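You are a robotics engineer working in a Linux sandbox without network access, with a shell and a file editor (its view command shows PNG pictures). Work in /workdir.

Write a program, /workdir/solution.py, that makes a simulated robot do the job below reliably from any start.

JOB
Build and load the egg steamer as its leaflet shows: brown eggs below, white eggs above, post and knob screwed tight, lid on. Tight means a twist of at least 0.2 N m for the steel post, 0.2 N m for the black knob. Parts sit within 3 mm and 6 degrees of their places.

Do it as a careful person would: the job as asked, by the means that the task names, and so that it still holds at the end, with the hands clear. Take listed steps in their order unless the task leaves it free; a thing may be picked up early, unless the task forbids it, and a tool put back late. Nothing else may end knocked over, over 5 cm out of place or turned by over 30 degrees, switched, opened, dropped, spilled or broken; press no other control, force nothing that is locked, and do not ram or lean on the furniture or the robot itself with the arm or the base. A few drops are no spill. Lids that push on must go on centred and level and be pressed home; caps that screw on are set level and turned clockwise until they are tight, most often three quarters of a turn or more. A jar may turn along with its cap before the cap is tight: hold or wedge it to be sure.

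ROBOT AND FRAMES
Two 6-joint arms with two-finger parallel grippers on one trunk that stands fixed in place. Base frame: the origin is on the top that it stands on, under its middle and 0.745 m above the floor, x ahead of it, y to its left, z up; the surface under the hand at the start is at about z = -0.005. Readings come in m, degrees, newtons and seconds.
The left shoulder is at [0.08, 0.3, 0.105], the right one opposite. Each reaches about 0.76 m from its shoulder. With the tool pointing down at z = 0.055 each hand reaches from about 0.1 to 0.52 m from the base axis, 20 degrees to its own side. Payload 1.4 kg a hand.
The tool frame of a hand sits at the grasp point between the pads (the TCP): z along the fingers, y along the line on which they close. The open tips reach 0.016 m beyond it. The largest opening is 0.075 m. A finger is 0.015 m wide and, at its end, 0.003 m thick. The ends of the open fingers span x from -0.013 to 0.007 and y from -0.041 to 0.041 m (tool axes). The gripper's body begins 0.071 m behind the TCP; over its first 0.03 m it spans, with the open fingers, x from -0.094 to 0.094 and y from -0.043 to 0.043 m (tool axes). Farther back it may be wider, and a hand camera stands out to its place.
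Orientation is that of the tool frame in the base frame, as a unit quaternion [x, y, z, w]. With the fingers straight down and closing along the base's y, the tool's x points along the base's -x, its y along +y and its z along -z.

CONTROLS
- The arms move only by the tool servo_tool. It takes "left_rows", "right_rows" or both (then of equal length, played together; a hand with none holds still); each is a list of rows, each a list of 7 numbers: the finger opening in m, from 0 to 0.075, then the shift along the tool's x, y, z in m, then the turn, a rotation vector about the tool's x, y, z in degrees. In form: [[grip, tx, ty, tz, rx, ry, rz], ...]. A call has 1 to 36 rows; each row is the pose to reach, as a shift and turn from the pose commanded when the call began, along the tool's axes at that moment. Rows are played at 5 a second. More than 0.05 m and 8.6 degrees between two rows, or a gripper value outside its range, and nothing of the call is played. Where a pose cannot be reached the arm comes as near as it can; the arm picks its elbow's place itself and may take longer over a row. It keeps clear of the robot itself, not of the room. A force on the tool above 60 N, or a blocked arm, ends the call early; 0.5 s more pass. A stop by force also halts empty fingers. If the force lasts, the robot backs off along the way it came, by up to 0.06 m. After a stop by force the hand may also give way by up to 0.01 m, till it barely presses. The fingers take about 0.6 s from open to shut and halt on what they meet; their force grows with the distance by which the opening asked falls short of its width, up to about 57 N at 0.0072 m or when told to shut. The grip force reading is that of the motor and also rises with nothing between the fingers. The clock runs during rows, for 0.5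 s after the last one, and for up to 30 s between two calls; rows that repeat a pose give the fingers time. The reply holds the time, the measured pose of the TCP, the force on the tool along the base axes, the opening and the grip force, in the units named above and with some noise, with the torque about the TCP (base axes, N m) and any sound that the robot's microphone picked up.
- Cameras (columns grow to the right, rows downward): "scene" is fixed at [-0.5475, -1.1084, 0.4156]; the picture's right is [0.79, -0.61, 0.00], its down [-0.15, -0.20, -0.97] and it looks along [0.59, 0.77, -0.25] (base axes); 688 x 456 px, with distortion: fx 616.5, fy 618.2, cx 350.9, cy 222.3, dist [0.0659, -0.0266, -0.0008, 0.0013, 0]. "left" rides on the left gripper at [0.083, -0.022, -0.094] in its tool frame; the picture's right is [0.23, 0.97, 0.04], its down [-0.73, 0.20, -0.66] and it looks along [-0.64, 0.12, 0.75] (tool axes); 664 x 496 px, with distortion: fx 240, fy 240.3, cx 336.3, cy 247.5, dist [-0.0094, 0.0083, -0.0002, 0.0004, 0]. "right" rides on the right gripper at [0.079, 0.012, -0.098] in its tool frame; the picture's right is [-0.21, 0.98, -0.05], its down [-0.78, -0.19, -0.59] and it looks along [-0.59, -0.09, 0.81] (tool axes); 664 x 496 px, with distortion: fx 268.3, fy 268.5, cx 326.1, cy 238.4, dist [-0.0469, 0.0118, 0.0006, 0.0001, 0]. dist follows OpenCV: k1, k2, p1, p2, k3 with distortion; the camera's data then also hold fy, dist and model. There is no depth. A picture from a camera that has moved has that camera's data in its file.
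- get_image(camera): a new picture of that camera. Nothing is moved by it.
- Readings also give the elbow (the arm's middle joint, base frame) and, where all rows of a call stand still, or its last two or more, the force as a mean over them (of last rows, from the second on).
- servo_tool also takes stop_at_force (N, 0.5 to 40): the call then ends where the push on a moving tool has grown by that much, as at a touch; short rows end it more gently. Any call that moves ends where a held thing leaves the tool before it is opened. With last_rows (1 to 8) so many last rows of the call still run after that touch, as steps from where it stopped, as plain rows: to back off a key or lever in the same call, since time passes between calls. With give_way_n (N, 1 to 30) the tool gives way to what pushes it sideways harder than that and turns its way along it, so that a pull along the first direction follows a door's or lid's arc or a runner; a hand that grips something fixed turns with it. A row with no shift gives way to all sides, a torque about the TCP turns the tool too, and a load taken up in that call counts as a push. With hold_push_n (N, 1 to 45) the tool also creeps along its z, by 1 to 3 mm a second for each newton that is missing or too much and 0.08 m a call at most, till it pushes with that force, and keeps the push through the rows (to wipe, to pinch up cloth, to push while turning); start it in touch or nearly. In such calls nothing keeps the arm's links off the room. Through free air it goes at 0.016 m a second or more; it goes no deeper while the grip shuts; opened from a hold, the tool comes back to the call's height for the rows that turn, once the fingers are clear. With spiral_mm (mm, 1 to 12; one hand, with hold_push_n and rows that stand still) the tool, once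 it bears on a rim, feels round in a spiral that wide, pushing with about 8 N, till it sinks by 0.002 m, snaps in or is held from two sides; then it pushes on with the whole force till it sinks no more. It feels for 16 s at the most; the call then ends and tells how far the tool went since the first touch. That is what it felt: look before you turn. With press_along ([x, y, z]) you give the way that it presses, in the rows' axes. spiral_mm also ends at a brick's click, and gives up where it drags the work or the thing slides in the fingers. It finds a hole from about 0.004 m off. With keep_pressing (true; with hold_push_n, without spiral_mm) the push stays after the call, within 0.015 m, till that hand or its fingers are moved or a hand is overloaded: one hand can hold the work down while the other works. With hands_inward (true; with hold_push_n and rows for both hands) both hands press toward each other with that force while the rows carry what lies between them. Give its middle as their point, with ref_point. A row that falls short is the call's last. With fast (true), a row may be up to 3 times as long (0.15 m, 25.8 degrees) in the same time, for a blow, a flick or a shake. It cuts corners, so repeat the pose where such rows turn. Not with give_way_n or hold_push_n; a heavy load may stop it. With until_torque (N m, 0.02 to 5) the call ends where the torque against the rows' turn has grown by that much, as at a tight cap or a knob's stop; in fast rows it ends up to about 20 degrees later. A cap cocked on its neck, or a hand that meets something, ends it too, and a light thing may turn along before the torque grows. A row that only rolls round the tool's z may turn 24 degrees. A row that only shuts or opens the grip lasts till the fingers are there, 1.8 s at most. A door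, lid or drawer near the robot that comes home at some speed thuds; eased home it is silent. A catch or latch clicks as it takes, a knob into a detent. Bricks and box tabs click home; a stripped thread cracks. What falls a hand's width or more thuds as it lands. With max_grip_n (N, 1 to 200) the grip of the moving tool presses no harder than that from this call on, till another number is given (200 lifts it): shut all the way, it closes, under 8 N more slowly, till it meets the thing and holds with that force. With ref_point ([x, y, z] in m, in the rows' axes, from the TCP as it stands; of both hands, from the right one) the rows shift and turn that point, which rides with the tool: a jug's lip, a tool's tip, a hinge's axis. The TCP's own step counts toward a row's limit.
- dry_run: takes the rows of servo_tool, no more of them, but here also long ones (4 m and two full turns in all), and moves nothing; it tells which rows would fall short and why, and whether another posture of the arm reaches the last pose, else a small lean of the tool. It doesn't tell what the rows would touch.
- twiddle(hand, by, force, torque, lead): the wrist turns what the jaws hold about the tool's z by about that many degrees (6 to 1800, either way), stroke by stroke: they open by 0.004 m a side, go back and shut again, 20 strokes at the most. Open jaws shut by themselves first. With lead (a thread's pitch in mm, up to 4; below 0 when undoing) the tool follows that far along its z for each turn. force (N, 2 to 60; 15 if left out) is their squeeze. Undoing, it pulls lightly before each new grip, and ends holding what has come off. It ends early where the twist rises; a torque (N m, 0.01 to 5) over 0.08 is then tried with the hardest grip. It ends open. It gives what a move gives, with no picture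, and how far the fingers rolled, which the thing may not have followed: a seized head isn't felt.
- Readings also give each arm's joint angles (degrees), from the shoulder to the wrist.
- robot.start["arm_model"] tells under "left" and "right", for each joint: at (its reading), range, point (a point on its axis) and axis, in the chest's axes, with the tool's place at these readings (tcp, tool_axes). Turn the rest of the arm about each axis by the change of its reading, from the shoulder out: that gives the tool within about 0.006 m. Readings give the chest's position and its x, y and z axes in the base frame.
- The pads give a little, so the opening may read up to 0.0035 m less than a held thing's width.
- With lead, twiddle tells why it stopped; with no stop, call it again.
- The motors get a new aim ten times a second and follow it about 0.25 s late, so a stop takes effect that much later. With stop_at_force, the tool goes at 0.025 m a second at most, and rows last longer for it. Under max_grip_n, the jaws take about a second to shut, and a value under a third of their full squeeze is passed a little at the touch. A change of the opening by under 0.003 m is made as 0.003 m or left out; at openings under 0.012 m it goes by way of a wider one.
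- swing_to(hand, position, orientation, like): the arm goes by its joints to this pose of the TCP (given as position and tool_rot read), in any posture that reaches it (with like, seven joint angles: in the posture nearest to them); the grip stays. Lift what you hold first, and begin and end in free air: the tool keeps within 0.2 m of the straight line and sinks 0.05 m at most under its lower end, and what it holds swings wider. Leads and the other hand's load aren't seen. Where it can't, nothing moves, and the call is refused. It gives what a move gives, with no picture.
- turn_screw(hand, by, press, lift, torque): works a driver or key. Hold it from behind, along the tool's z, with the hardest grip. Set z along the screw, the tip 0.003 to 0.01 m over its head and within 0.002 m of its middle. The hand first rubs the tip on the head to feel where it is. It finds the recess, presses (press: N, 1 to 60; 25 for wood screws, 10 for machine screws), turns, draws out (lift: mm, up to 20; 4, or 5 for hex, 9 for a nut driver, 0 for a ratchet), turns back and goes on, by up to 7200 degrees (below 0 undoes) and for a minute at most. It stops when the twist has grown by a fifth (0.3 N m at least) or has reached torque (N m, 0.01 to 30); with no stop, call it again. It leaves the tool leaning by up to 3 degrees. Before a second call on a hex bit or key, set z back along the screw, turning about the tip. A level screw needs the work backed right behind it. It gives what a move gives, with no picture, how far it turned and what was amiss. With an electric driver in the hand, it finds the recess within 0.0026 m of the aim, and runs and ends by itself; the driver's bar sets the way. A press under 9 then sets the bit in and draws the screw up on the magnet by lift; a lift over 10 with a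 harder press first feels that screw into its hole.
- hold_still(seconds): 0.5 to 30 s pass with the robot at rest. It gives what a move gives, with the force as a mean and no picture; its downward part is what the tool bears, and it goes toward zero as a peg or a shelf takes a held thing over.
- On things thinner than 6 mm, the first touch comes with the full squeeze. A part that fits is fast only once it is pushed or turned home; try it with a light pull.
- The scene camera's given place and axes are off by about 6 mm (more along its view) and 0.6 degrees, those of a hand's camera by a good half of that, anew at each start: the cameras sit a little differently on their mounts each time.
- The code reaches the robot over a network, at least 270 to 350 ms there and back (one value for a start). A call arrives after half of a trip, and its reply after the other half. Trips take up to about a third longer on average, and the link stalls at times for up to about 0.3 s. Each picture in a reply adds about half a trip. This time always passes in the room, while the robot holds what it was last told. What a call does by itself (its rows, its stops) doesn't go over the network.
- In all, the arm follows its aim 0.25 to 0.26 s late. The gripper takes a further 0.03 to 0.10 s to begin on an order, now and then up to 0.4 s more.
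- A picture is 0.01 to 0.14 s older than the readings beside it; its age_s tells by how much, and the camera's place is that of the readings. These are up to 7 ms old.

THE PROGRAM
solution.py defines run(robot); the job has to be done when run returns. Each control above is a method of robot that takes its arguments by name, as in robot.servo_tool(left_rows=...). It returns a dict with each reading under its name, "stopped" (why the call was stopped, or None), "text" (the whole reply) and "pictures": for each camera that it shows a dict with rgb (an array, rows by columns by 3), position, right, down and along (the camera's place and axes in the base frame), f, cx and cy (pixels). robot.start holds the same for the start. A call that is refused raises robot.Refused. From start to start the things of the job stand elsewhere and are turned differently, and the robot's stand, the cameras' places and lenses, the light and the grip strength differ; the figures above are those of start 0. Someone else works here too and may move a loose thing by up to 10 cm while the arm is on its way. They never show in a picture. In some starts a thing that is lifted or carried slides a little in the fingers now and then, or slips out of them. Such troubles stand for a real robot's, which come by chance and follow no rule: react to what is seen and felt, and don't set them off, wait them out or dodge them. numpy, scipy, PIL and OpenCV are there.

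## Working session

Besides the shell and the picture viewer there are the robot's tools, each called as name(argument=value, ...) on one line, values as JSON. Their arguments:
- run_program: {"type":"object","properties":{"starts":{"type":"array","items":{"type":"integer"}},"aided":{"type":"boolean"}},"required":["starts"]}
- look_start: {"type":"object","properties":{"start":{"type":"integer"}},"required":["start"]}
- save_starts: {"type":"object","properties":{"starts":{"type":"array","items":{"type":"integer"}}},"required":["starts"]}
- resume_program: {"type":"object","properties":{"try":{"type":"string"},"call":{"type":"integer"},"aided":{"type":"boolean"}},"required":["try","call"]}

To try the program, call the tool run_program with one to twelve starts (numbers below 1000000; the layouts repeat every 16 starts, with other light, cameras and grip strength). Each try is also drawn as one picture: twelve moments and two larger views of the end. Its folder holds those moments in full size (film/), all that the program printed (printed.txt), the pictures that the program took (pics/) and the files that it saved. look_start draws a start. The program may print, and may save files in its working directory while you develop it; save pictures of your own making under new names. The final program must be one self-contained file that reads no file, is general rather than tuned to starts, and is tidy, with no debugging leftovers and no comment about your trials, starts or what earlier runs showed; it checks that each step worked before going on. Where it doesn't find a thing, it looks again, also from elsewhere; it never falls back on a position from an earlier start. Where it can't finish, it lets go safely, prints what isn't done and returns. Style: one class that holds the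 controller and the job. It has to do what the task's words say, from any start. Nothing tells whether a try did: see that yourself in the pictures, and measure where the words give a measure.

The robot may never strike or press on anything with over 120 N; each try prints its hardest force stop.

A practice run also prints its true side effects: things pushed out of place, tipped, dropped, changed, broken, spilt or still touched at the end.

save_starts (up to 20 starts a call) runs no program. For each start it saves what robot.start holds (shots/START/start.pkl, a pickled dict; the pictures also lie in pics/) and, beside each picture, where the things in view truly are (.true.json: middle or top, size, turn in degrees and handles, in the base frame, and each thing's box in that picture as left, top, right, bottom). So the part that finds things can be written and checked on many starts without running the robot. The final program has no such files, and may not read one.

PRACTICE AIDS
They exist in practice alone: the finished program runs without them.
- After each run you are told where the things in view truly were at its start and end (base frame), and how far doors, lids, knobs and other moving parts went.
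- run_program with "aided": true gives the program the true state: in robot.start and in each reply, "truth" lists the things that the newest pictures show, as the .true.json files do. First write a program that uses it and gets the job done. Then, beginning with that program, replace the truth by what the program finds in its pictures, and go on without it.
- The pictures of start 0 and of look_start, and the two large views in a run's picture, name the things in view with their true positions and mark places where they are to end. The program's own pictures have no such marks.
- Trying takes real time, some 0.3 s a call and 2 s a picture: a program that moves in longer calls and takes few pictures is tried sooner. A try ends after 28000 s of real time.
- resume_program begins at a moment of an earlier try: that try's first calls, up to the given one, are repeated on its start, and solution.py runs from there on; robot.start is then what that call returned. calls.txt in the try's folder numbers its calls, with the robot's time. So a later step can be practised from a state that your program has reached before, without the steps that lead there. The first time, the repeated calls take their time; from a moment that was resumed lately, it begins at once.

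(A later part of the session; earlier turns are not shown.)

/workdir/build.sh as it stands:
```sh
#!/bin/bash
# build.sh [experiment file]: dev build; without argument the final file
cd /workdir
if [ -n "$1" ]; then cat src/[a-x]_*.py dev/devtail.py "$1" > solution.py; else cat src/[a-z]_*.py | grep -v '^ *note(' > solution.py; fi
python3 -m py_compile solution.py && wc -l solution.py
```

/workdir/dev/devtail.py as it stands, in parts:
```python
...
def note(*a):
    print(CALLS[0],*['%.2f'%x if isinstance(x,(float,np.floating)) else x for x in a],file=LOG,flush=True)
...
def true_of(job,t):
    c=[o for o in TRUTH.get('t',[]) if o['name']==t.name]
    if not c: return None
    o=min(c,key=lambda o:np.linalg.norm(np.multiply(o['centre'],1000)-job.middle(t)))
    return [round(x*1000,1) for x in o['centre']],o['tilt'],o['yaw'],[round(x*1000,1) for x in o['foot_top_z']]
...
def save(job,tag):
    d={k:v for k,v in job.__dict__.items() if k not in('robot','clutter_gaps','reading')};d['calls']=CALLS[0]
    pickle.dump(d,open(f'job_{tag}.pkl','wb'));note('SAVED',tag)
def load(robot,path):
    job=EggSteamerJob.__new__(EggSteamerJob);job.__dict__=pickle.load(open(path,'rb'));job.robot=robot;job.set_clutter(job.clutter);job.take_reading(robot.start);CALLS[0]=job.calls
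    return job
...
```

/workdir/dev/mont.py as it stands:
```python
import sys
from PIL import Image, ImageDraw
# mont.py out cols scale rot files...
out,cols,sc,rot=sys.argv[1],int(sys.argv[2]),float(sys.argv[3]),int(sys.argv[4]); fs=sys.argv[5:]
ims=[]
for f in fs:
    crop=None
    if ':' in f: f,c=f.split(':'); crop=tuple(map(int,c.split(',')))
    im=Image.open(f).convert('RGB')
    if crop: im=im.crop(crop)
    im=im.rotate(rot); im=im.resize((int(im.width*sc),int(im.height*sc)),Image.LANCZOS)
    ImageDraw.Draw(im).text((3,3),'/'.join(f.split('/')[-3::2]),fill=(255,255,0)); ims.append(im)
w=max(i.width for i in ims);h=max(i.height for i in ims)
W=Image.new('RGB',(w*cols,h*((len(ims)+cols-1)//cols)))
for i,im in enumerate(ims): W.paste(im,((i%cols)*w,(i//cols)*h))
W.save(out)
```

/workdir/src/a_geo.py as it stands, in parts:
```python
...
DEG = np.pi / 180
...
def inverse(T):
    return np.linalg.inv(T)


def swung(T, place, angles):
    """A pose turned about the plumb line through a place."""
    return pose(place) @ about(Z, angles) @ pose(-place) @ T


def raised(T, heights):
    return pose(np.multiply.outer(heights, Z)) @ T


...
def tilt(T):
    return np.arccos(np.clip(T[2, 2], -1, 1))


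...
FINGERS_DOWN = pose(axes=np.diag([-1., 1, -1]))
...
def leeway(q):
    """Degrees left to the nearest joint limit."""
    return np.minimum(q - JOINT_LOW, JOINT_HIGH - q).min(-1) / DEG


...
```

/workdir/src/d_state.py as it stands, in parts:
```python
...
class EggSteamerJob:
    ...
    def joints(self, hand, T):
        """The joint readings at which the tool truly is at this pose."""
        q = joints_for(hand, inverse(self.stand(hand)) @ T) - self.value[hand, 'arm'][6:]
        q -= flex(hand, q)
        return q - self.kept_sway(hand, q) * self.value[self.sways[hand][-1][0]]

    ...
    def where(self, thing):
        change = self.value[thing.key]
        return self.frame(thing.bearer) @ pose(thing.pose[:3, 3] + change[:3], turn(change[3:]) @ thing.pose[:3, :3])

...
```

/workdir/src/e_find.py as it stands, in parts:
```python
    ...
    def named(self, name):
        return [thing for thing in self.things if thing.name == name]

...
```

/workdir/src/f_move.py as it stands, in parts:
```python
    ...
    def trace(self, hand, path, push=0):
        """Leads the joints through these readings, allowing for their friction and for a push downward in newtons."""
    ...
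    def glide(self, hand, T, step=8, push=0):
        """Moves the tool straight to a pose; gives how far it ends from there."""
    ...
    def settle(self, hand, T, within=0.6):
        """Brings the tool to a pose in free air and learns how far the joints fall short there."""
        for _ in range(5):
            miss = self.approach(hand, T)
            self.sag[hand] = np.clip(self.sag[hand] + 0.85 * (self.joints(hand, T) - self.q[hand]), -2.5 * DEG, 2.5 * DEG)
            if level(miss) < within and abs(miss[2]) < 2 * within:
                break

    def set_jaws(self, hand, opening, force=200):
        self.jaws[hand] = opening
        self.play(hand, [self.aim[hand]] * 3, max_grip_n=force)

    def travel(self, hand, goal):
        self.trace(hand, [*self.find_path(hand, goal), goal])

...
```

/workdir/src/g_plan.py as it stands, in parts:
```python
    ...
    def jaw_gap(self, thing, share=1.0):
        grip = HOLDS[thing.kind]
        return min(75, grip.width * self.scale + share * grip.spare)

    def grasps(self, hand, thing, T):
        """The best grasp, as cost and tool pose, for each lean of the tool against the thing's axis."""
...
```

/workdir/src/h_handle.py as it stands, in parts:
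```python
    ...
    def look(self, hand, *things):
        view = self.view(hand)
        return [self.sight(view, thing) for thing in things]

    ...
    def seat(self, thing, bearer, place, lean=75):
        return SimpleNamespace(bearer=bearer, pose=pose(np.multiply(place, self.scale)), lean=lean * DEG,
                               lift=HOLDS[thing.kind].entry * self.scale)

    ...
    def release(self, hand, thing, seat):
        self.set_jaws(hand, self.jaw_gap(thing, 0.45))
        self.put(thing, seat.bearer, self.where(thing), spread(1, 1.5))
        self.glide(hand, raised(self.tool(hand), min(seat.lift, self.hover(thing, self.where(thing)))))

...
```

run_program(starts=[1,4,8], aided=true)

```text
start 1: the program ran to its end; ended at 195 s after 85 calls; force stops 0; side effects: steamer post is still touched; picture: runs/012_start1/film.png
truly, at the start (base frame, m): steamer base middle [0.244, -0.176, 0.028], turned 5.0 degrees; egg rack middle [0.298, -0.374, 0.004], turned -89.0 degrees; glass collar middle [0.492, -0.154, 0.038], turned 82.0 degrees; egg rack middle [0.454, 0.02, 0.004], turned -90.0 degrees; glass lid middle [0.473, -0.389, 0.039], turned 89.0 degrees; brown egg middle [0.104, 0.091, 0.026], turned -149.0 degrees; brown egg middle [0.131, -0.06, 0.026], turned 70.0 degrees; brown egg middle [0.158, 0.013, 0.026], turned 176.0 degrees; white egg middle [0.488, 0.156, 0.026], turned 115.0 degrees; white egg middle [0.373, 0.252, 0.026], turned 48.0 degrees; white egg middle [0.181, 0.118, 0.026], turned -113.0 degrees; steel post middle [0.242, -0.528, 0.006], turned 135.0 degrees; black knob middle [0.39, -0.527, 0.01], turned 54.0 degrees; egg holder middle [0.292, 0.077, 0.005], turned -88.0 degrees; egg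 steamer leaflet middle [0.685, -0.158, 0.126], turned -88.0 degrees; purple topping pot middle [0.341, -0.643, 0.021], turned 118.0 degrees
truly, at the end (base frame, m): steamer base middle [0.244, -0.176, 0.028], turned 5.0 degrees; egg rack middle [0.244, -0.176, 0.04], turned -38.0 degrees; glass collar middle [0.492, -0.154, 0.038], turned 82.0 degrees; egg rack middle [0.454, 0.02, 0.004], turned -90.0 degrees; glass lid middle [0.473, -0.389, 0.039], turned 89.0 degrees; brown egg middle [0.104, 0.091, 0.026], turned -149.0 degrees; brown egg middle [0.131, -0.06, 0.026], turned 70.0 degrees; brown egg middle [0.158, 0.013, 0.026], turned 176.0 degrees; white egg middle [0.488, 0.156, 0.026], turned 115.0 degrees; white egg middle [0.373, 0.252, 0.026], turned 48.0 degrees; white egg middle [0.181, 0.118, 0.026], turned -113.0 degrees; steel post middle [0.248, -0.173, 0.102], turned -94.0 degrees; black knob middle [0.39, -0.527, 0.01], turned 54.0 degrees; egg holder middle [0.292, 0.077, 0.005], turned -88.0 degrees; egg steamer leaflet middle [0.685, -0.158, 0.126], turned -88.0 degrees; yellow topping pot middle [0.231, -0.613, 0.021], turned 81.0 degrees

start 4: the program ran to its end; ended at 194 s after 82 calls; force stops 0; side effects: steamer post is still touched; picture: runs/012_start4/film.png
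truly, at the start (base frame, m): steamer base middle [0.318, -0.086, 0.031], turned -75.0 degrees; egg rack middle [0.348, -0.307, 0.008], turned -171.0 degrees; glass collar middle [0.49, -0.08, 0.041], turned 115.0 degrees; egg rack middle [0.439, 0.177, 0.008], turned -157.0 degrees; glass lid middle [0.536, -0.315, 0.042], turned -167.0 degrees; brown egg middle [0.083, 0.114, 0.029], turned -104.0 degrees; brown egg middle [0.124, -0.034, 0.029], turned 128.0 degrees; brown egg middle [0.182, 0.347, 0.029], turned 149.0 degrees; white egg middle [0.283, 0.241, 0.036], turned 123.0 degrees; white egg middle [0.438, 0.324, 0.029], turned -154.0 degrees; white egg middle [0.172, 0.05, 0.029], turned 179.0 degrees; steel post middle [0.173, -0.205, 0.01], turned -69.0 degrees; black knob middle [0.197, -0.376, 0.013], turned 35.0 degrees; egg holder middle [0.259, 0.164, 0.009], turned -81.0 degrees; yellow topping pot middle [0.385, -0.518, 0.025], turned 102.0 degrees; purple topping pot middle [0.443, -0.601, 0.025], turned 67.0 degrees
truly, at the end (base frame, m): steamer base middle [0.318, -0.086, 0.031], turned -75.0 degrees; egg rack middle [0.319, -0.086, 0.043], turned -129.0 degrees; glass collar middle [0.49, -0.08, 0.041], turned 115.0 degrees; egg rack middle [0.439, 0.177, 0.008], turned -157.0 degrees; glass lid middle [0.536, -0.315, 0.042], turned -167.0 degrees; brown egg middle [0.083, 0.114, 0.029], turned -104.0 degrees; brown egg middle [0.124, -0.034, 0.029], turned 128.0 degrees; brown egg middle [0.182, 0.347, 0.029], turned 149.0 degrees; white egg middle [0.283, 0.241, 0.036], turned 123.0 degrees; white egg middle [0.438, 0.324, 0.029], turned -154.0 degrees; white egg middle [0.172, 0.05, 0.029], turned 179.0 degrees; steel post middle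 [0.32, -0.082, 0.103], turned -172.0 degrees; black knob middle [0.197, -0.376, 0.013], turned 35.0 degrees; egg holder middle [0.259, 0.164, 0.009], turned -81.0 degrees; egg steamer leaflet middle [0.681, -0.01, 0.144], turned -79.0 degrees; yellow topping pot middle [0.385, -0.518, 0.025], turned 102.0 degrees

start 8: the program ran to its end; ended at 195 s after 83 calls; force stops 0; side effects: steamer post is still touched; picture: runs/012_start8/film.png
truly, at the start (base frame, m): steamer base middle [0.234, -0.109, 0.028], turned -11.0 degrees; egg rack middle [0.211, -0.343, 0.007], turned -93.0 degrees; glass collar middle [0.413, -0.12, 0.037], turned 97.0 degrees; egg rack middle [0.505, 0.151, 0.007], turned -86.0 degrees; glass lid middle [0.37, -0.345, 0.038], turned -122.0 degrees; brown egg middle [0.291, 0.303, 0.026], turned -98.0 degrees; brown egg middle [0.082, 0.076, 0.026], turned 3.0 degrees; brown egg middle [0.265, 0.401, 0.02], turned -103.0 degrees; white egg middle [0.462, 0.028, 0.026], turned -114.0 degrees; white egg middle [0.353, -0.031, 0.02], turned -155.0 degrees; white egg middle [0.13, 0.187, 0.026], turned 11.0 degrees; steel post middle [0.264, -0.486, 0.008], turned -37.0 degrees; black knob middle [0.091, -0.485, 0.011], turned -176.0 degrees; egg holder middle [0.309, 0.136, 0.007], turned -108.0 degrees; egg steamer leaflet middle [0.638, -0.183, 0.142], turned -101.0 degrees; purple topping pot middle [0.21, -0.587, 0.024], turned 103.0 degrees
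truly, at the end (base frame, m): steamer base middle [0.234, -0.109, 0.028], turned -11.0 degrees; egg rack middle [0.234, -0.11, 0.04], turned -16.0 degrees; glass collar middle [0.413, -0.12, 0.037], turned 97.0 degrees; egg rack middle [0.505, 0.151, 0.007], turned -86.0 degrees; glass lid middle [0.37, -0.345, 0.038], turned -122.0 degrees; brown egg middle [0.291, 0.303, 0.026], turned -98.0 degrees; brown egg middle [0.082, 0.076, 0.026], turned 3.0 degrees; brown egg middle [0.265, 0.401, 0.02], turned -103.0 degrees; white egg middle [0.462, 0.028, 0.026], turned -114.0 degrees; white egg middle [0.353, -0.031, 0.02], turned -155.0 degrees; white egg middle [0.13, 0.187, 0.026], turned 11.0 degrees; steel post middle [0.234, -0.109, 0.089], turned -81.0 degrees; egg holder middle [0.309, 0.136, 0.007], turned -108.0 degrees; egg steamer leaflet middle [0.638, -0.183, 0.142], turned -101.0 degrees
```

```bash
cd /workdir/runs; for s in 1 4 8; do echo == $s; sed -n '/SAVED survey/,$p' 012_start$s/notes.txt | grep -v " path \| sight \|look\|est steamer" | sed 's/dq.*F/F/' | cut -c1-150; done;  python3 ../dev/mont.py ../dev/m.png 5 0.5 0 $(for s in 1 4 8; do ls 012_start$s/ov/*.jpg | tail -6 | sed '4d;s/$/:270,190,1070,990/'; done)
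```

```text
== 1
40 SAVED survey
42   est egg rack [ 299.66 -374.62    3.12] z0 -2.4 tilt 0.0 true ([298.0, -374.0, 4.0], 0, -89.0, [-4.0, 13.0])
43 approach [-0.24  0.53 -0.17] F [1.1, 2.4, 1.7]
44   est egg rack [ 299.6  -375.07    3.01] z0 -2.5 tilt 0.0 true ([298.0, -374.0, 4.0], 0, -89.0, [-4.0, 13.0])
45 approach [-1.39 -0.21  0.36] F [0.7, 0.9, 2.0]
46 gripped 21.60 23.45 27.40
47 glide [-2.97 -0.36 -1.95] F [-0.4, 0.7, -2.5]
48   est egg rack [ 296.74 -375.95   28.5 ] z0 23.0 tilt 0.3 true ([295.0, -375.0, 30.0], 0, -89.0, [20.0, 39.0])
50   est egg rack [ 242.16 -176.54   73.73] z0 68.2 tilt 0.5 true ([241.0, -176.0, 75.0], 1, -38.0, [65.0, 84.0])
51 approach [ 0.55  0.48 -1.37] F [-2.4, -0.2, 0.5]
52   est egg rack [ 246.24 -175.82   68.74] z0 63.2 tilt 0.2 true ([244.0, -175.0, 70.0], 0, -38.0, [61.0, 79.0])
53 approach [-0.93 -0.24 -0.07] F [-1.5, 0.0, -0.9]
54 approach [-0.45 -1.04  0.04] F [-2.2, 0.4, -0.5]
55 approach [0.36 0.07 0.44] F [0.4, 1.1, 1.3]
56 approach [ 0.03 -0.46  0.53] F [0.7, 1.3, 1.5]
57 glide [-0.06 -0.18  1.06] F [0.5, 0.3, 1.8]
58   est egg rack [ 246.45 -177.24   39.06] z0 33.5 tilt 0.1 true ([244.0, -176.0, 40.0], 0, -38.0, [32.0, 49.0])
60 glide [-0.07 -0.86 -0.3 ] F [0.1, -0.4, -1.0]
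61   est egg rack [ 246.39 -177.37   39.43] z0 33.9 tilt 0.0 true ([244.0, -176.0, 40.0], 0, -38.0, [32.0, 49.0])
61 SAVED rack
61 plan 0.38 right 60.00
63   est steel post [ 245.8  -529.68    7.94] z0 10.1 tilt 93.2 true ([242.0, -528.0, 6.0], 93, 135.0, [-9.0, 21.0])
64 approach [-0.53 -0.32  0.96] F [0.3, 1.1, 2.1]
65   est steel post [ 244.5  -528.89    8.39] z0 10.1 tilt 92.6 true ([242.0, -528.0, 6.0], 93, 135.0, [-9.0, 21.0])
66 approach [-0.33  0.9  -1.33] F [-0.2, 2.6, 1.1]
67 gripped 18.30 18.80 40.70
68 glide [-3.02  4.06 -6.13] F [0.6, 0.5, -3.7]
69   est steel post [ 241.92 -524.29   31.98] z0 33.1 tilt 91.7 true ([239.0, -524.0, 30.0], 92, 135.0, [15.0, 44.0])
71   est steel post [ 243.89 -176.85  104.12] z0 65.5 tilt 1.5 true ([243.0, -176.0, 104.0], 2, -92.0, [61.0, 146.0])
72 approach [-0.06 -1.55 -2.03] F [1.0, -0.2, 0.0]
73 approach [-1.21 -0.17 -3.95] F [-0.3, -0.2, 0.1]
74 approach [-0.69  0.78 -0.25] F [0.0, 1.5, 0.4]
75 approach [ 0.29 -0.43  0.78] F [0.0, 1.0, -0.1]
76   est steel post [ 246.85 -176.9   104.06] z0 65.4 tilt 0.3 true ([245.0, -175.0, 104.0], 1, -92.0, [62.0, 146.0])
77 approach [-1.03 -0.07 -0.05] F [0.9, 0.9, -0.6]
78 approach [-0.31  0.53 -0.36] F [-1.3, 0.8, 0.0]
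79 approach [-0.15  0.65  0.15] F [0.1, 0.6, 0.2]
80 approach [ 0.86 -0.47 -0.14] F [1.0, -0.1, -0.2]
81 approach [1.19 0.02 0.16] F [0.8, 0.8, 0.3]
81 SAVED over
82 approach [1.06 1.31 4.15] F [-0.3, 1.3, 1.9]
82   est steel post [ 247.46 -175.41  101.19] z0 62.5 tilt 1.0 true ([246.0, -173.0, 102.0], 1, -93.0, [59.0, 144.0])
83 approach [2.31 1.51 7.47] F [-1.1, 0.4, 2.9]
83   est steel post [ 248.78 -175.05  101.34] z0 62.7 tilt 2.1 true ([247.0, -173.0, 102.0], 2, -93.0, [59.0, 144.0])
84 approach [ 2.56  1.48 10.58] F [0.1, 0.5, 4.3]
84   est steel post [ 249.07 -174.97  101.24] z0 62.6 tilt 2.8 true ([248.0, -173.0, 102.0], 3, -94.0, [59.0, 145.0])
85   est steel post [ 249.27 -174.97  101.2 ] z0 62.6 tilt 2.6 true ([248.0, -173.0, 102.0], 3, -94.0, [59.0, 145.0])
85 SAVED on
== 4
40 SAVED survey
42   est egg rack [ 347.83 -306.68    4.73] z0 -0.6 tilt 0.0 true ([348.0, -307.0, 8.0], 0, -171.0, [0.0, 17.0])
43 approach [-0.22 -0.16 -0.44] F [0.6, 1.9, 1.4]
44   est egg rack [ 347.93 -307.      4.79] z0 -0.6 tilt 0.0 true ([348.0, -307.0, 8.0], 0, -171.0, [0.0, 17.0])
45 approach [-0.59 -0.08  0.38] F [-1.2, 0.6, 1.3]
46 gripped 21.10 22.79 27.70
47 glide [-1.21  0.   -3.14] F [1.3, 1.3, -2.7]
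48   est egg rack [ 346.48 -307.74   28.41] z0 23.0 tilt 0.7 true ([347.0, -308.0, 32.0], 1, -171.0, [23.0, 41.0])
50   est egg rack [317.74 -86.8   74.81] z0 69.4 tilt 0.2 true ([317.0, -87.0, 78.0], 0, -129.0, [69.0, 87.0])
51 approach [-0.05 -0.39 -1.18] F [0.9, 3.1, 1.6]
52   est egg rack [318.14 -86.18  69.26] z0 63.9 tilt 0.4 true ([317.0, -86.0, 72.0], 0, -129.0, [63.0, 81.0])
53 approach [-0.34 -0.19  2.17] F [0.0, 0.9, 1.2]
54 approach [-0.36  0.19 -0.63] F [2.0, 1.6, 1.1]
55 approach [ 0.59 -0.83  0.49] F [-0.2, 1.2, 1.2]
56 glide [ 0.88 -0.1   0.9 ] F [0.9, 1.8, 3.0]
57   est egg rack [319.7  -85.86  40.27] z0 34.9 tilt 0.1 true ([319.0, -86.0, 43.0], 0, -129.0, [35.0, 52.0])
59 glide [ 0.51  0.33 -2.21] F [-1.1, -0.2, -2.6]
60   est egg rack [319.69 -85.64  40.63] z0 35.3 tilt 0.1 true ([319.0, -86.0, 43.0], 0, -129.0, [35.0, 52.0])
60 SAVED rack
60 plan 0.30 right 64.00
62   est steel post [ 170.88 -200.26    9.45] z0 11.8 tilt 93.6 true ([173.0, -205.0, 10.0], 93, -69.0, [-5.0, 25.0])
63 approach [-0.29 -0.84 -0.28] F [0.7, 1.9, 2.4]
64   est steel post [ 170.88 -200.38    9.44] z0 11.8 tilt 93.6 true ([173.0, -205.0, 10.0], 93, -69.0, [-5.0, 25.0])
65 approach [-0.52  0.23  0.57] F [-0.1, 1.5, 1.7]
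66 gripped 17.70 18.28 41.00
67 glide [ 1.56 -0.42 -1.62] F [-0.1, 0.1, -3.6]
68   est steel post [ 171.42 -201.04   36.96] z0 39.2 tilt 93.4 true ([173.0, -205.0, 37.0], 93, -144.0, [20.0, 54.0])
70   est steel post [316.24 -85.56 104.1 ] z0 66.5 tilt 1.6 true ([317.0, -86.0, 107.0], 1, -171.0, [66.0, 149.0])
71 approach [-1.03  0.63 -3.5 ] F [-0.6, 0.6, 0.6]
72 approach [-1.16 -0.7  -1.74] F [-1.1, -0.3, 1.0]
73 approach [-1.24  0.72 -0.16] F [-1.4, -1.5, -0.6]
74 approach [ 0.77 -0.19  0.59] F [-1.8, 1.1, 0.7]
75 approach [-0.58 -0.5  -0.33] F [-0.4, 1.4, 0.4]
76   est steel post [321.01 -86.63 102.93] z0 65.3 tilt 1.4 true ([319.0, -86.0, 106.0], 0, -172.0, [65.0, 147.0])
77 approach [-0.29 -0.66 -0.94] F [-1.4, 0.5, 0.2]
78 approach [0.02 0.3  0.77] F [-0.7, 1.0, 0.2]
78 SAVED over
79 approach [0.48 1.41 2.52] F [-1.7, 0.2, 1.4]
79   est steel post [321.45 -85.15  99.33] z0 61.7 tilt 0.7 true ([318.0, -84.0, 103.0], 2, -172.0, [61.0, 145.0])
80 approach [0.68 2.34 5.75] F [-2.7, -0.8, 3.3]
80   est steel post [321.65 -84.25  99.34] z0 61.7 tilt 0.8 true ([319.0, -84.0, 103.0], 2, -172.0, [62.0, 144.0])
81 approach [1.8  3.32 8.88] F [-1.2, 0.4, 3.7]
81   est steel post [322.85 -83.22  99.38] z0 61.7 tilt 1.7 true ([320.0, -82.0, 103.0], 3, -172.0, [61.0, 145.0])
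82   est steel post [322.94 -82.88  99.98] z0 62.3 tilt 1.9 true ([320.0, -82.0, 103.0], 3, -172.0, [61.0, 145.0])
82 SAVED on
== 8
40 SAVED survey
42   est egg rack [ 211.99 -344.5     3.54] z0 -1.5 tilt 0.0 true ([211.0, -343.0, 7.0], 0, -93.0, [-1.0, 14.0])
43 approach [-0.47  0.49  0.  ] F [0.7, 0.2, 1.8]
44   est egg rack [ 211.94 -344.79    3.53] z0 -1.5 tilt 0.0 true ([211.0, -343.0, 7.0], 0, -93.0, [-1.0, 14.0])
45 approach [-0.08  0.28 -0.42] F [0.4, 0.5, 2.0]
46 gripped 20.20 21.27 25.80
47 glide [-0.41 -0.06 -1.62] F [-0.2, 0.1, -2.6]
48   est egg rack [ 211.36 -345.41   27.12] z0 22.1 tilt 0.1 true ([210.0, -344.0, 30.0], 0, -93.0, [22.0, 37.0])
50   est egg rack [ 232.05 -111.9    67.83] z0 62.8 tilt 0.4 true ([232.0, -111.0, 71.0], 0, -17.0, [63.0, 79.0])
51 approach [ 0.99 -0.13 -0.48] F [-1.0, 0.2, 0.5]
52   est egg rack [ 234.6  -110.19   64.34] z0 59.3 tilt 0.3 true ([234.0, -109.0, 68.0], 0, -17.0, [60.0, 76.0])
53 approach [ 0.07  0.18 -0.77] F [-0.9, 0.7, 0.8]
54 approach [ 0.23 -0.58 -0.02] F [0.7, 1.8, 1.7]
55 glide [ 0.7  -0.66  1.1 ] F [0.4, 0.9, 1.9]
56   est egg rack [ 234.53 -110.9    36.17] z0 31.1 tilt 0.5 true ([234.0, -109.0, 39.0], 1, -16.0, [31.0, 48.0])
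58 glide [-0.58 -1.18 -1.2 ] F [-1.3, 0.8, -3.8]
59   est egg rack [ 234.5  -111.18   36.45] z0 31.4 tilt 0.0 true ([234.0, -109.0, 39.0], 0, -16.0, [32.0, 47.0])
59 SAVED rack
59 plan 3.00 right 64.00
61   est steel post [ 261.86 -484.91    7.49] z0 9.6 tilt 93.5 true ([264.0, -486.0, 8.0], 93, -37.0, [-6.0, 22.0])
62 approach [-0.7   0.46  2.63] F [0.6, -0.1, 1.0]
63 approach [ 0.1  -0.88 -0.41] F [-0.1, 0.3, 1.2]
64   est steel post [ 261.94 -484.83    7.34] z0 9.5 tilt 93.6 true ([264.0, -486.0, 8.0], 93, -37.0, [-6.0, 22.0])
65 approach [-0.54  0.07 -0.52] F [3.5, -3.2, 0.7]
66 gripped 16.30 17.06 41.30
67 glide [ 0.78 -0.29 -5.9 ] F [-0.2, 0.6, -2.8]
68   est steel post [ 262.75 -485.64   28.34] z0 30.4 tilt 93.3 true ([265.0, -487.0, 29.0], 93, -58.0, [15.0, 42.0])
71   est steel post [ 234.83 -112.66   95.76] z0 60.6 tilt 1.3 true ([235.0, -112.0, 101.0], 0, -82.0, [63.0, 139.0])
72 approach [ 0.56 -1.63 -4.36] F [-0.9, 1.4, -0.4]
73 approach [-0.72 -0.17 -1.14] F [2.7, 0.4, 1.0]
74 approach [-0.16  0.14  1.86] F [-2.4, 2.8, 0.2]
75 approach [ 0.11 -0.05 -0.79] F [-1.1, 2.2, 0.2]
76   est steel post [ 234.12 -109.78   93.97] z0 58.8 tilt 0.3 true ([233.0, -108.0, 99.0], 1, -81.0, [61.0, 138.0])
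77 approach [-0.42 -0.45 -0.67] F [0.4, 0.8, 0.5]
78 approach [0.64 0.82 0.23] F [-2.6, 1.4, -0.1]
79 approach [0.38 0.42 0.49] F [-0.6, 1.2, 0.6]
79 SAVED over
80 approach [-0.29 -0.76  0.44] F [0.3, -0.4, 0.5]
80   est steel post [ 234.41 -111.01   88.97] z0 53.8 tilt 0.2 true ([234.0, -110.0, 94.0], 1, -82.0, [56.0, 133.0])
81 approach [0.22 0.07 0.63] F [-0.4, 0.2, 1.0]
81   est steel post [ 234.89 -110.19   86.13] z0 51.0 tilt 0.5 true ([234.0, -109.0, 91.0], 1, -82.0, [53.0, 130.0])
82 approach [ 0.38 -0.21  1.14] F [-0.4, 1.0, -0.1]
82   est steel post [ 235.04 -110.45   83.66] z0 48.5 tilt 0.2 true ([234.0, -109.0, 89.0], 1, -81.0, [50.0, 127.0])
83   est steel post [ 234.77 -110.51   83.94] z0 48.8 tilt 0.2 true ([234.0, -109.0, 89.0], 1, -81.0, [50.0, 127.0])
83 SAVED on
```

View /workdir/dev/m.png

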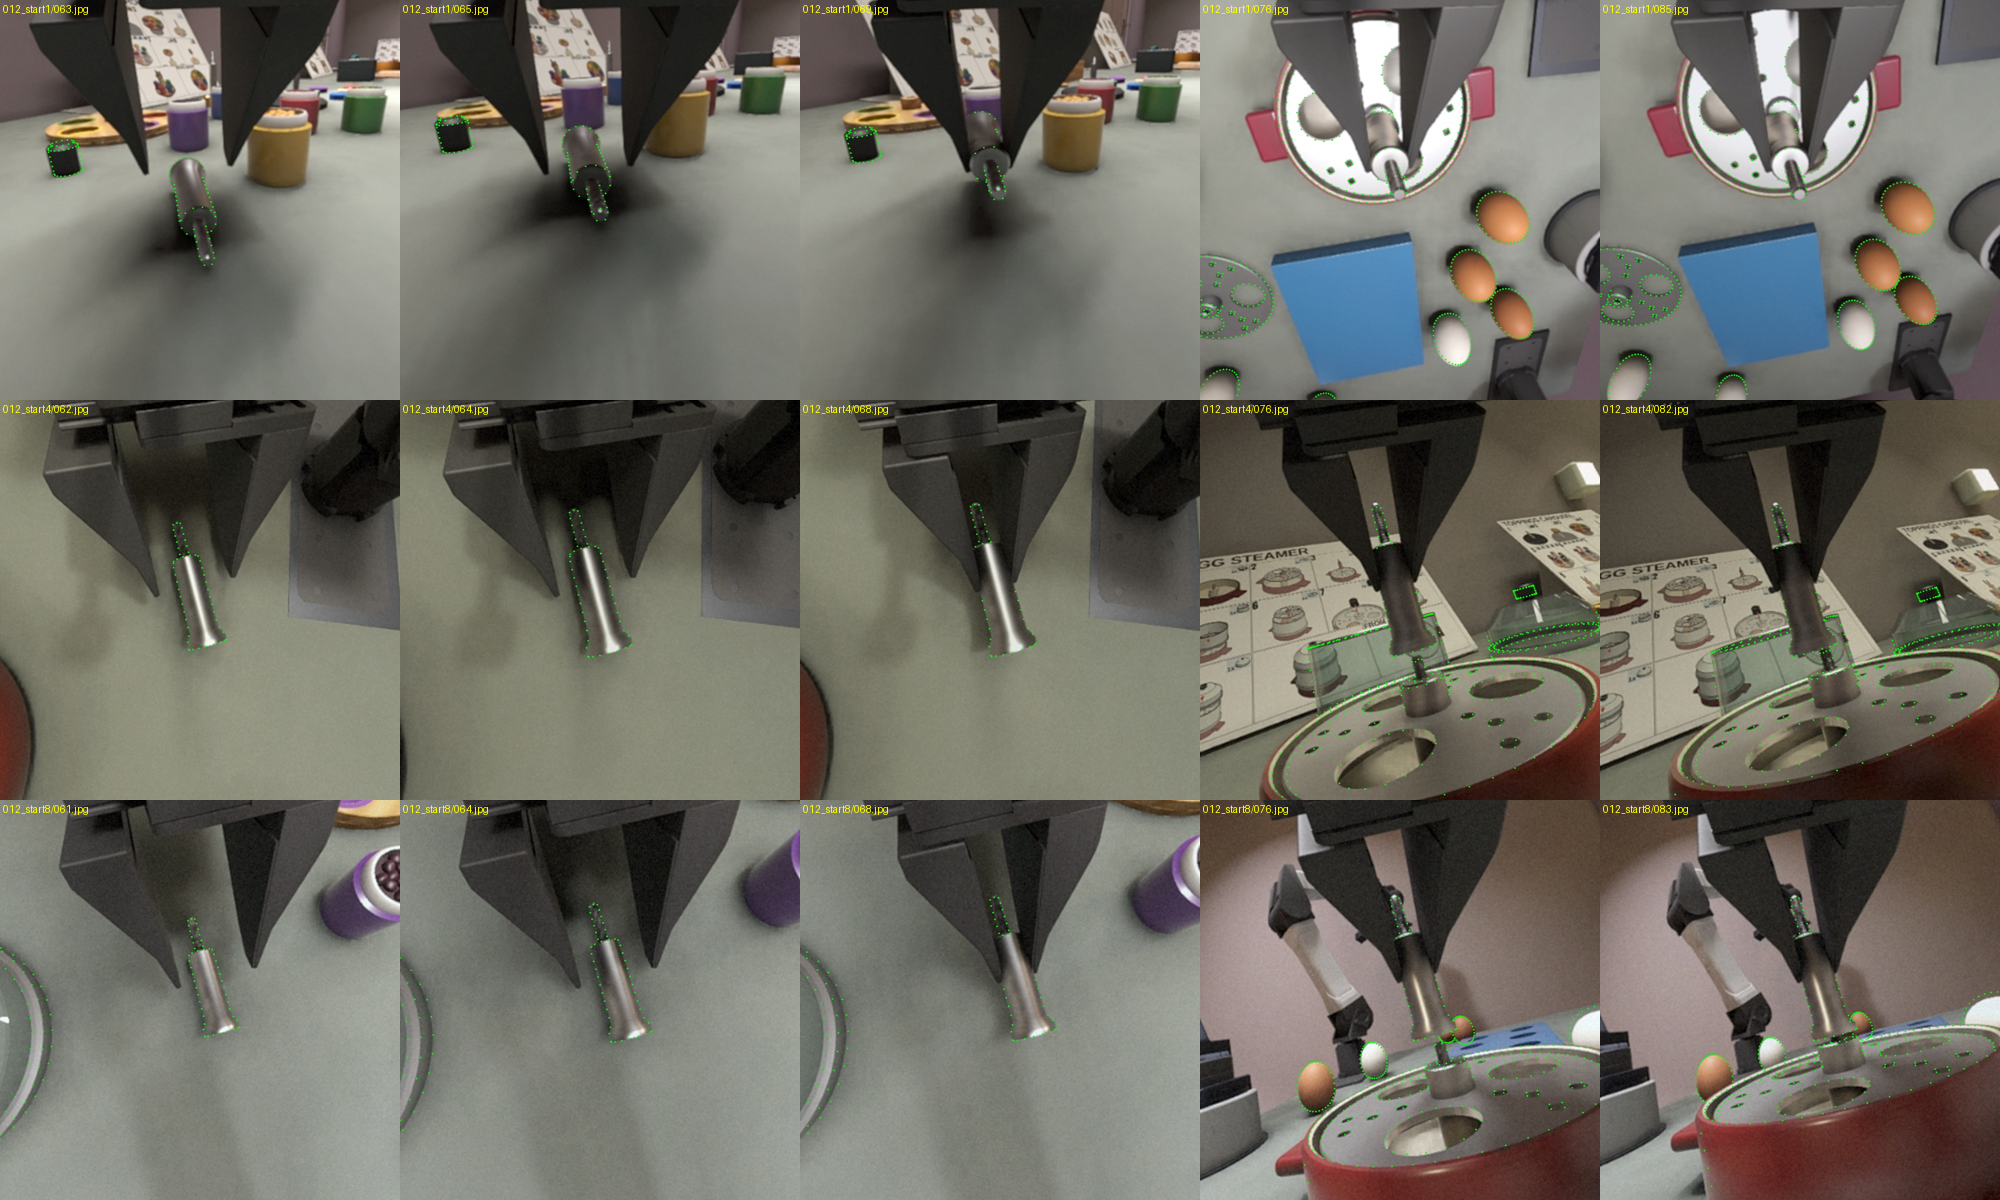

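```bash
cd /workdir; cat > dev/x3.py <<'E'
def experiment(robot):
    job=load(robot,'/workdir/runs/012_start8/job_on.pkl');base=job.base;k=job.scale;h='right'
    post=job.named('steel post')[0];seat=job.seat(post,base,(0,0,48),20);rack=[t for t in job.named('egg rack') if t.bearer is base][0]
    job.glide(h,raised(job.tool(h),-5));job.look(h,post,base)
    job.release(h,post,seat);job.look(h,base,post)
    T=job.where(post);c,tool=min(job.grasps(h,post,T),key=lambda g:g[0]+5*tilt(g[1]@FINGERS_DOWN));G=inverse(T)@tool
    note('grasp',c,tilt(tool@FINGERS_DOWN)/DEG,job.joints(h,tool)/DEG)
    ax=job.where(base)[:3,3];A=np.arange(-180,180,5)*DEG;Q=job.joints(h,swung(raised(tool,10),ax,A));ok=leeway(Q)>4
    note('range',Q[ok][:,5]/DEG);tool=swung(tool,ax,A[np.argmin(np.abs(Q[:,5]+60*DEG))]);G=inverse(T)@tool
    job.jaws[h]=job.jaw_gap(post);job.travel(h,job.joints(h,raised(tool,45)));job.look(h,base,post);job.settle(h,job.where(post)@G);save(job,'regrasp')
    tool=job.where(post)@G;ax=job.where(base)[:3,3]
    for stroke in range(10):
        job.set_jaws(h,0,30)
        for i in range(4):
            job.trace(h,job.joints(h,swung(tool,ax,-(i*30+np.arange(1,5)*7.5)*DEG)),3)
            r=job.reading;note('turn',stroke,i,'z %.1f'%job.tool(h)[2,3],'lag',(job.aim[h]-job.q[h])/DEG,'F',r[h+'_contact_force'],'T',r[h+'_ft_torque'],true_of(job,post),true_of(job,base)[::2],true_of(job,rack)[2])
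            if abs(true_of(job,base)[2]+11)>12: break
        else:
            job.set_jaws(h,job.jaw_gap(post,.6));job.trace(h,job.joints(h,swung(tool,ax,np.linspace(-120,0,16)[1:]*DEG)));save(job,'s%d'%stroke)
            continue
        break
    job.look(h,base,post);save(job,'end')
E
./build.sh dev/x3.py
```

```text
1443 solution.py
```

resume_program(try="012_start8", call=83, aided=true)

```text
start 8: the program ran to its end; ended at 384 s after 83 calls; force stops 0; side effects: the hand isn't clear of steamer post; picture: runs/013_start8/film.png
truly, at the start (base frame, m): steamer base middle [0.234, -0.109, 0.028], turned -11.0 degrees; egg rack middle [0.211, -0.343, 0.007], turned -93.0 degrees; glass collar middle [0.413, -0.12, 0.037], turned 97.0 degrees; egg rack middle [0.505, 0.151, 0.007], turned -86.0 degrees; glass lid middle [0.37, -0.345, 0.038], turned -122.0 degrees; brown egg middle [0.291, 0.303, 0.026], turned -98.0 degrees; brown egg middle [0.082, 0.076, 0.026], turned 3.0 degrees; brown egg middle [0.265, 0.401, 0.02], turned -103.0 degrees; white egg middle [0.462, 0.028, 0.026], turned -114.0 degrees; white egg middle [0.353, -0.031, 0.02], turned -155.0 degrees; white egg middle [0.13, 0.187, 0.026], turned 11.0 degrees; steel post middle [0.264, -0.486, 0.008], turned -37.0 degrees; black knob middle [0.091, -0.485, 0.011], turned -176.0 degrees; egg holder middle [0.309, 0.136, 0.007], turned -108.0 degrees; egg steamer leaflet middle [0.638, -0.183, 0.142], turned -101.0 degrees; purple topping pot middle [0.21, -0.587, 0.024], turned 103.0 degrees
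truly, at the end (base frame, m): steamer base middle [0.237, -0.107, 0.028], turned -19.0 degrees; egg rack middle [0.237, -0.108, 0.039], turned -25.0 degrees; glass collar middle [0.413, -0.12, 0.037], turned 97.0 degrees; egg rack middle [0.505, 0.151, 0.007], turned -86.0 degrees; glass lid middle [0.37, -0.345, 0.038], turned -122.0 degrees; brown egg middle [0.291, 0.303, 0.026], turned -98.0 degrees; brown egg middle [0.082, 0.076, 0.026], turned 3.0 degrees; white egg middle [0.462, 0.028, 0.026], turned -114.0 degrees; white egg middle [0.353, -0.031, 0.02], turned -155.0 degrees; white egg middle [0.13, 0.187, 0.026], turned 11.0 degrees; steel post middle [0.237, -0.107, 0.085], turned 167.0 degrees; black knob middle [0.091, -0.485, 0.011], turned -176.0 degrees; egg holder middle [0.309, 0.136, 0.007], turned -108.0 degrees; egg steamer leaflet middle [0.638, -0.183, 0.142], turned -101.0 degrees
```

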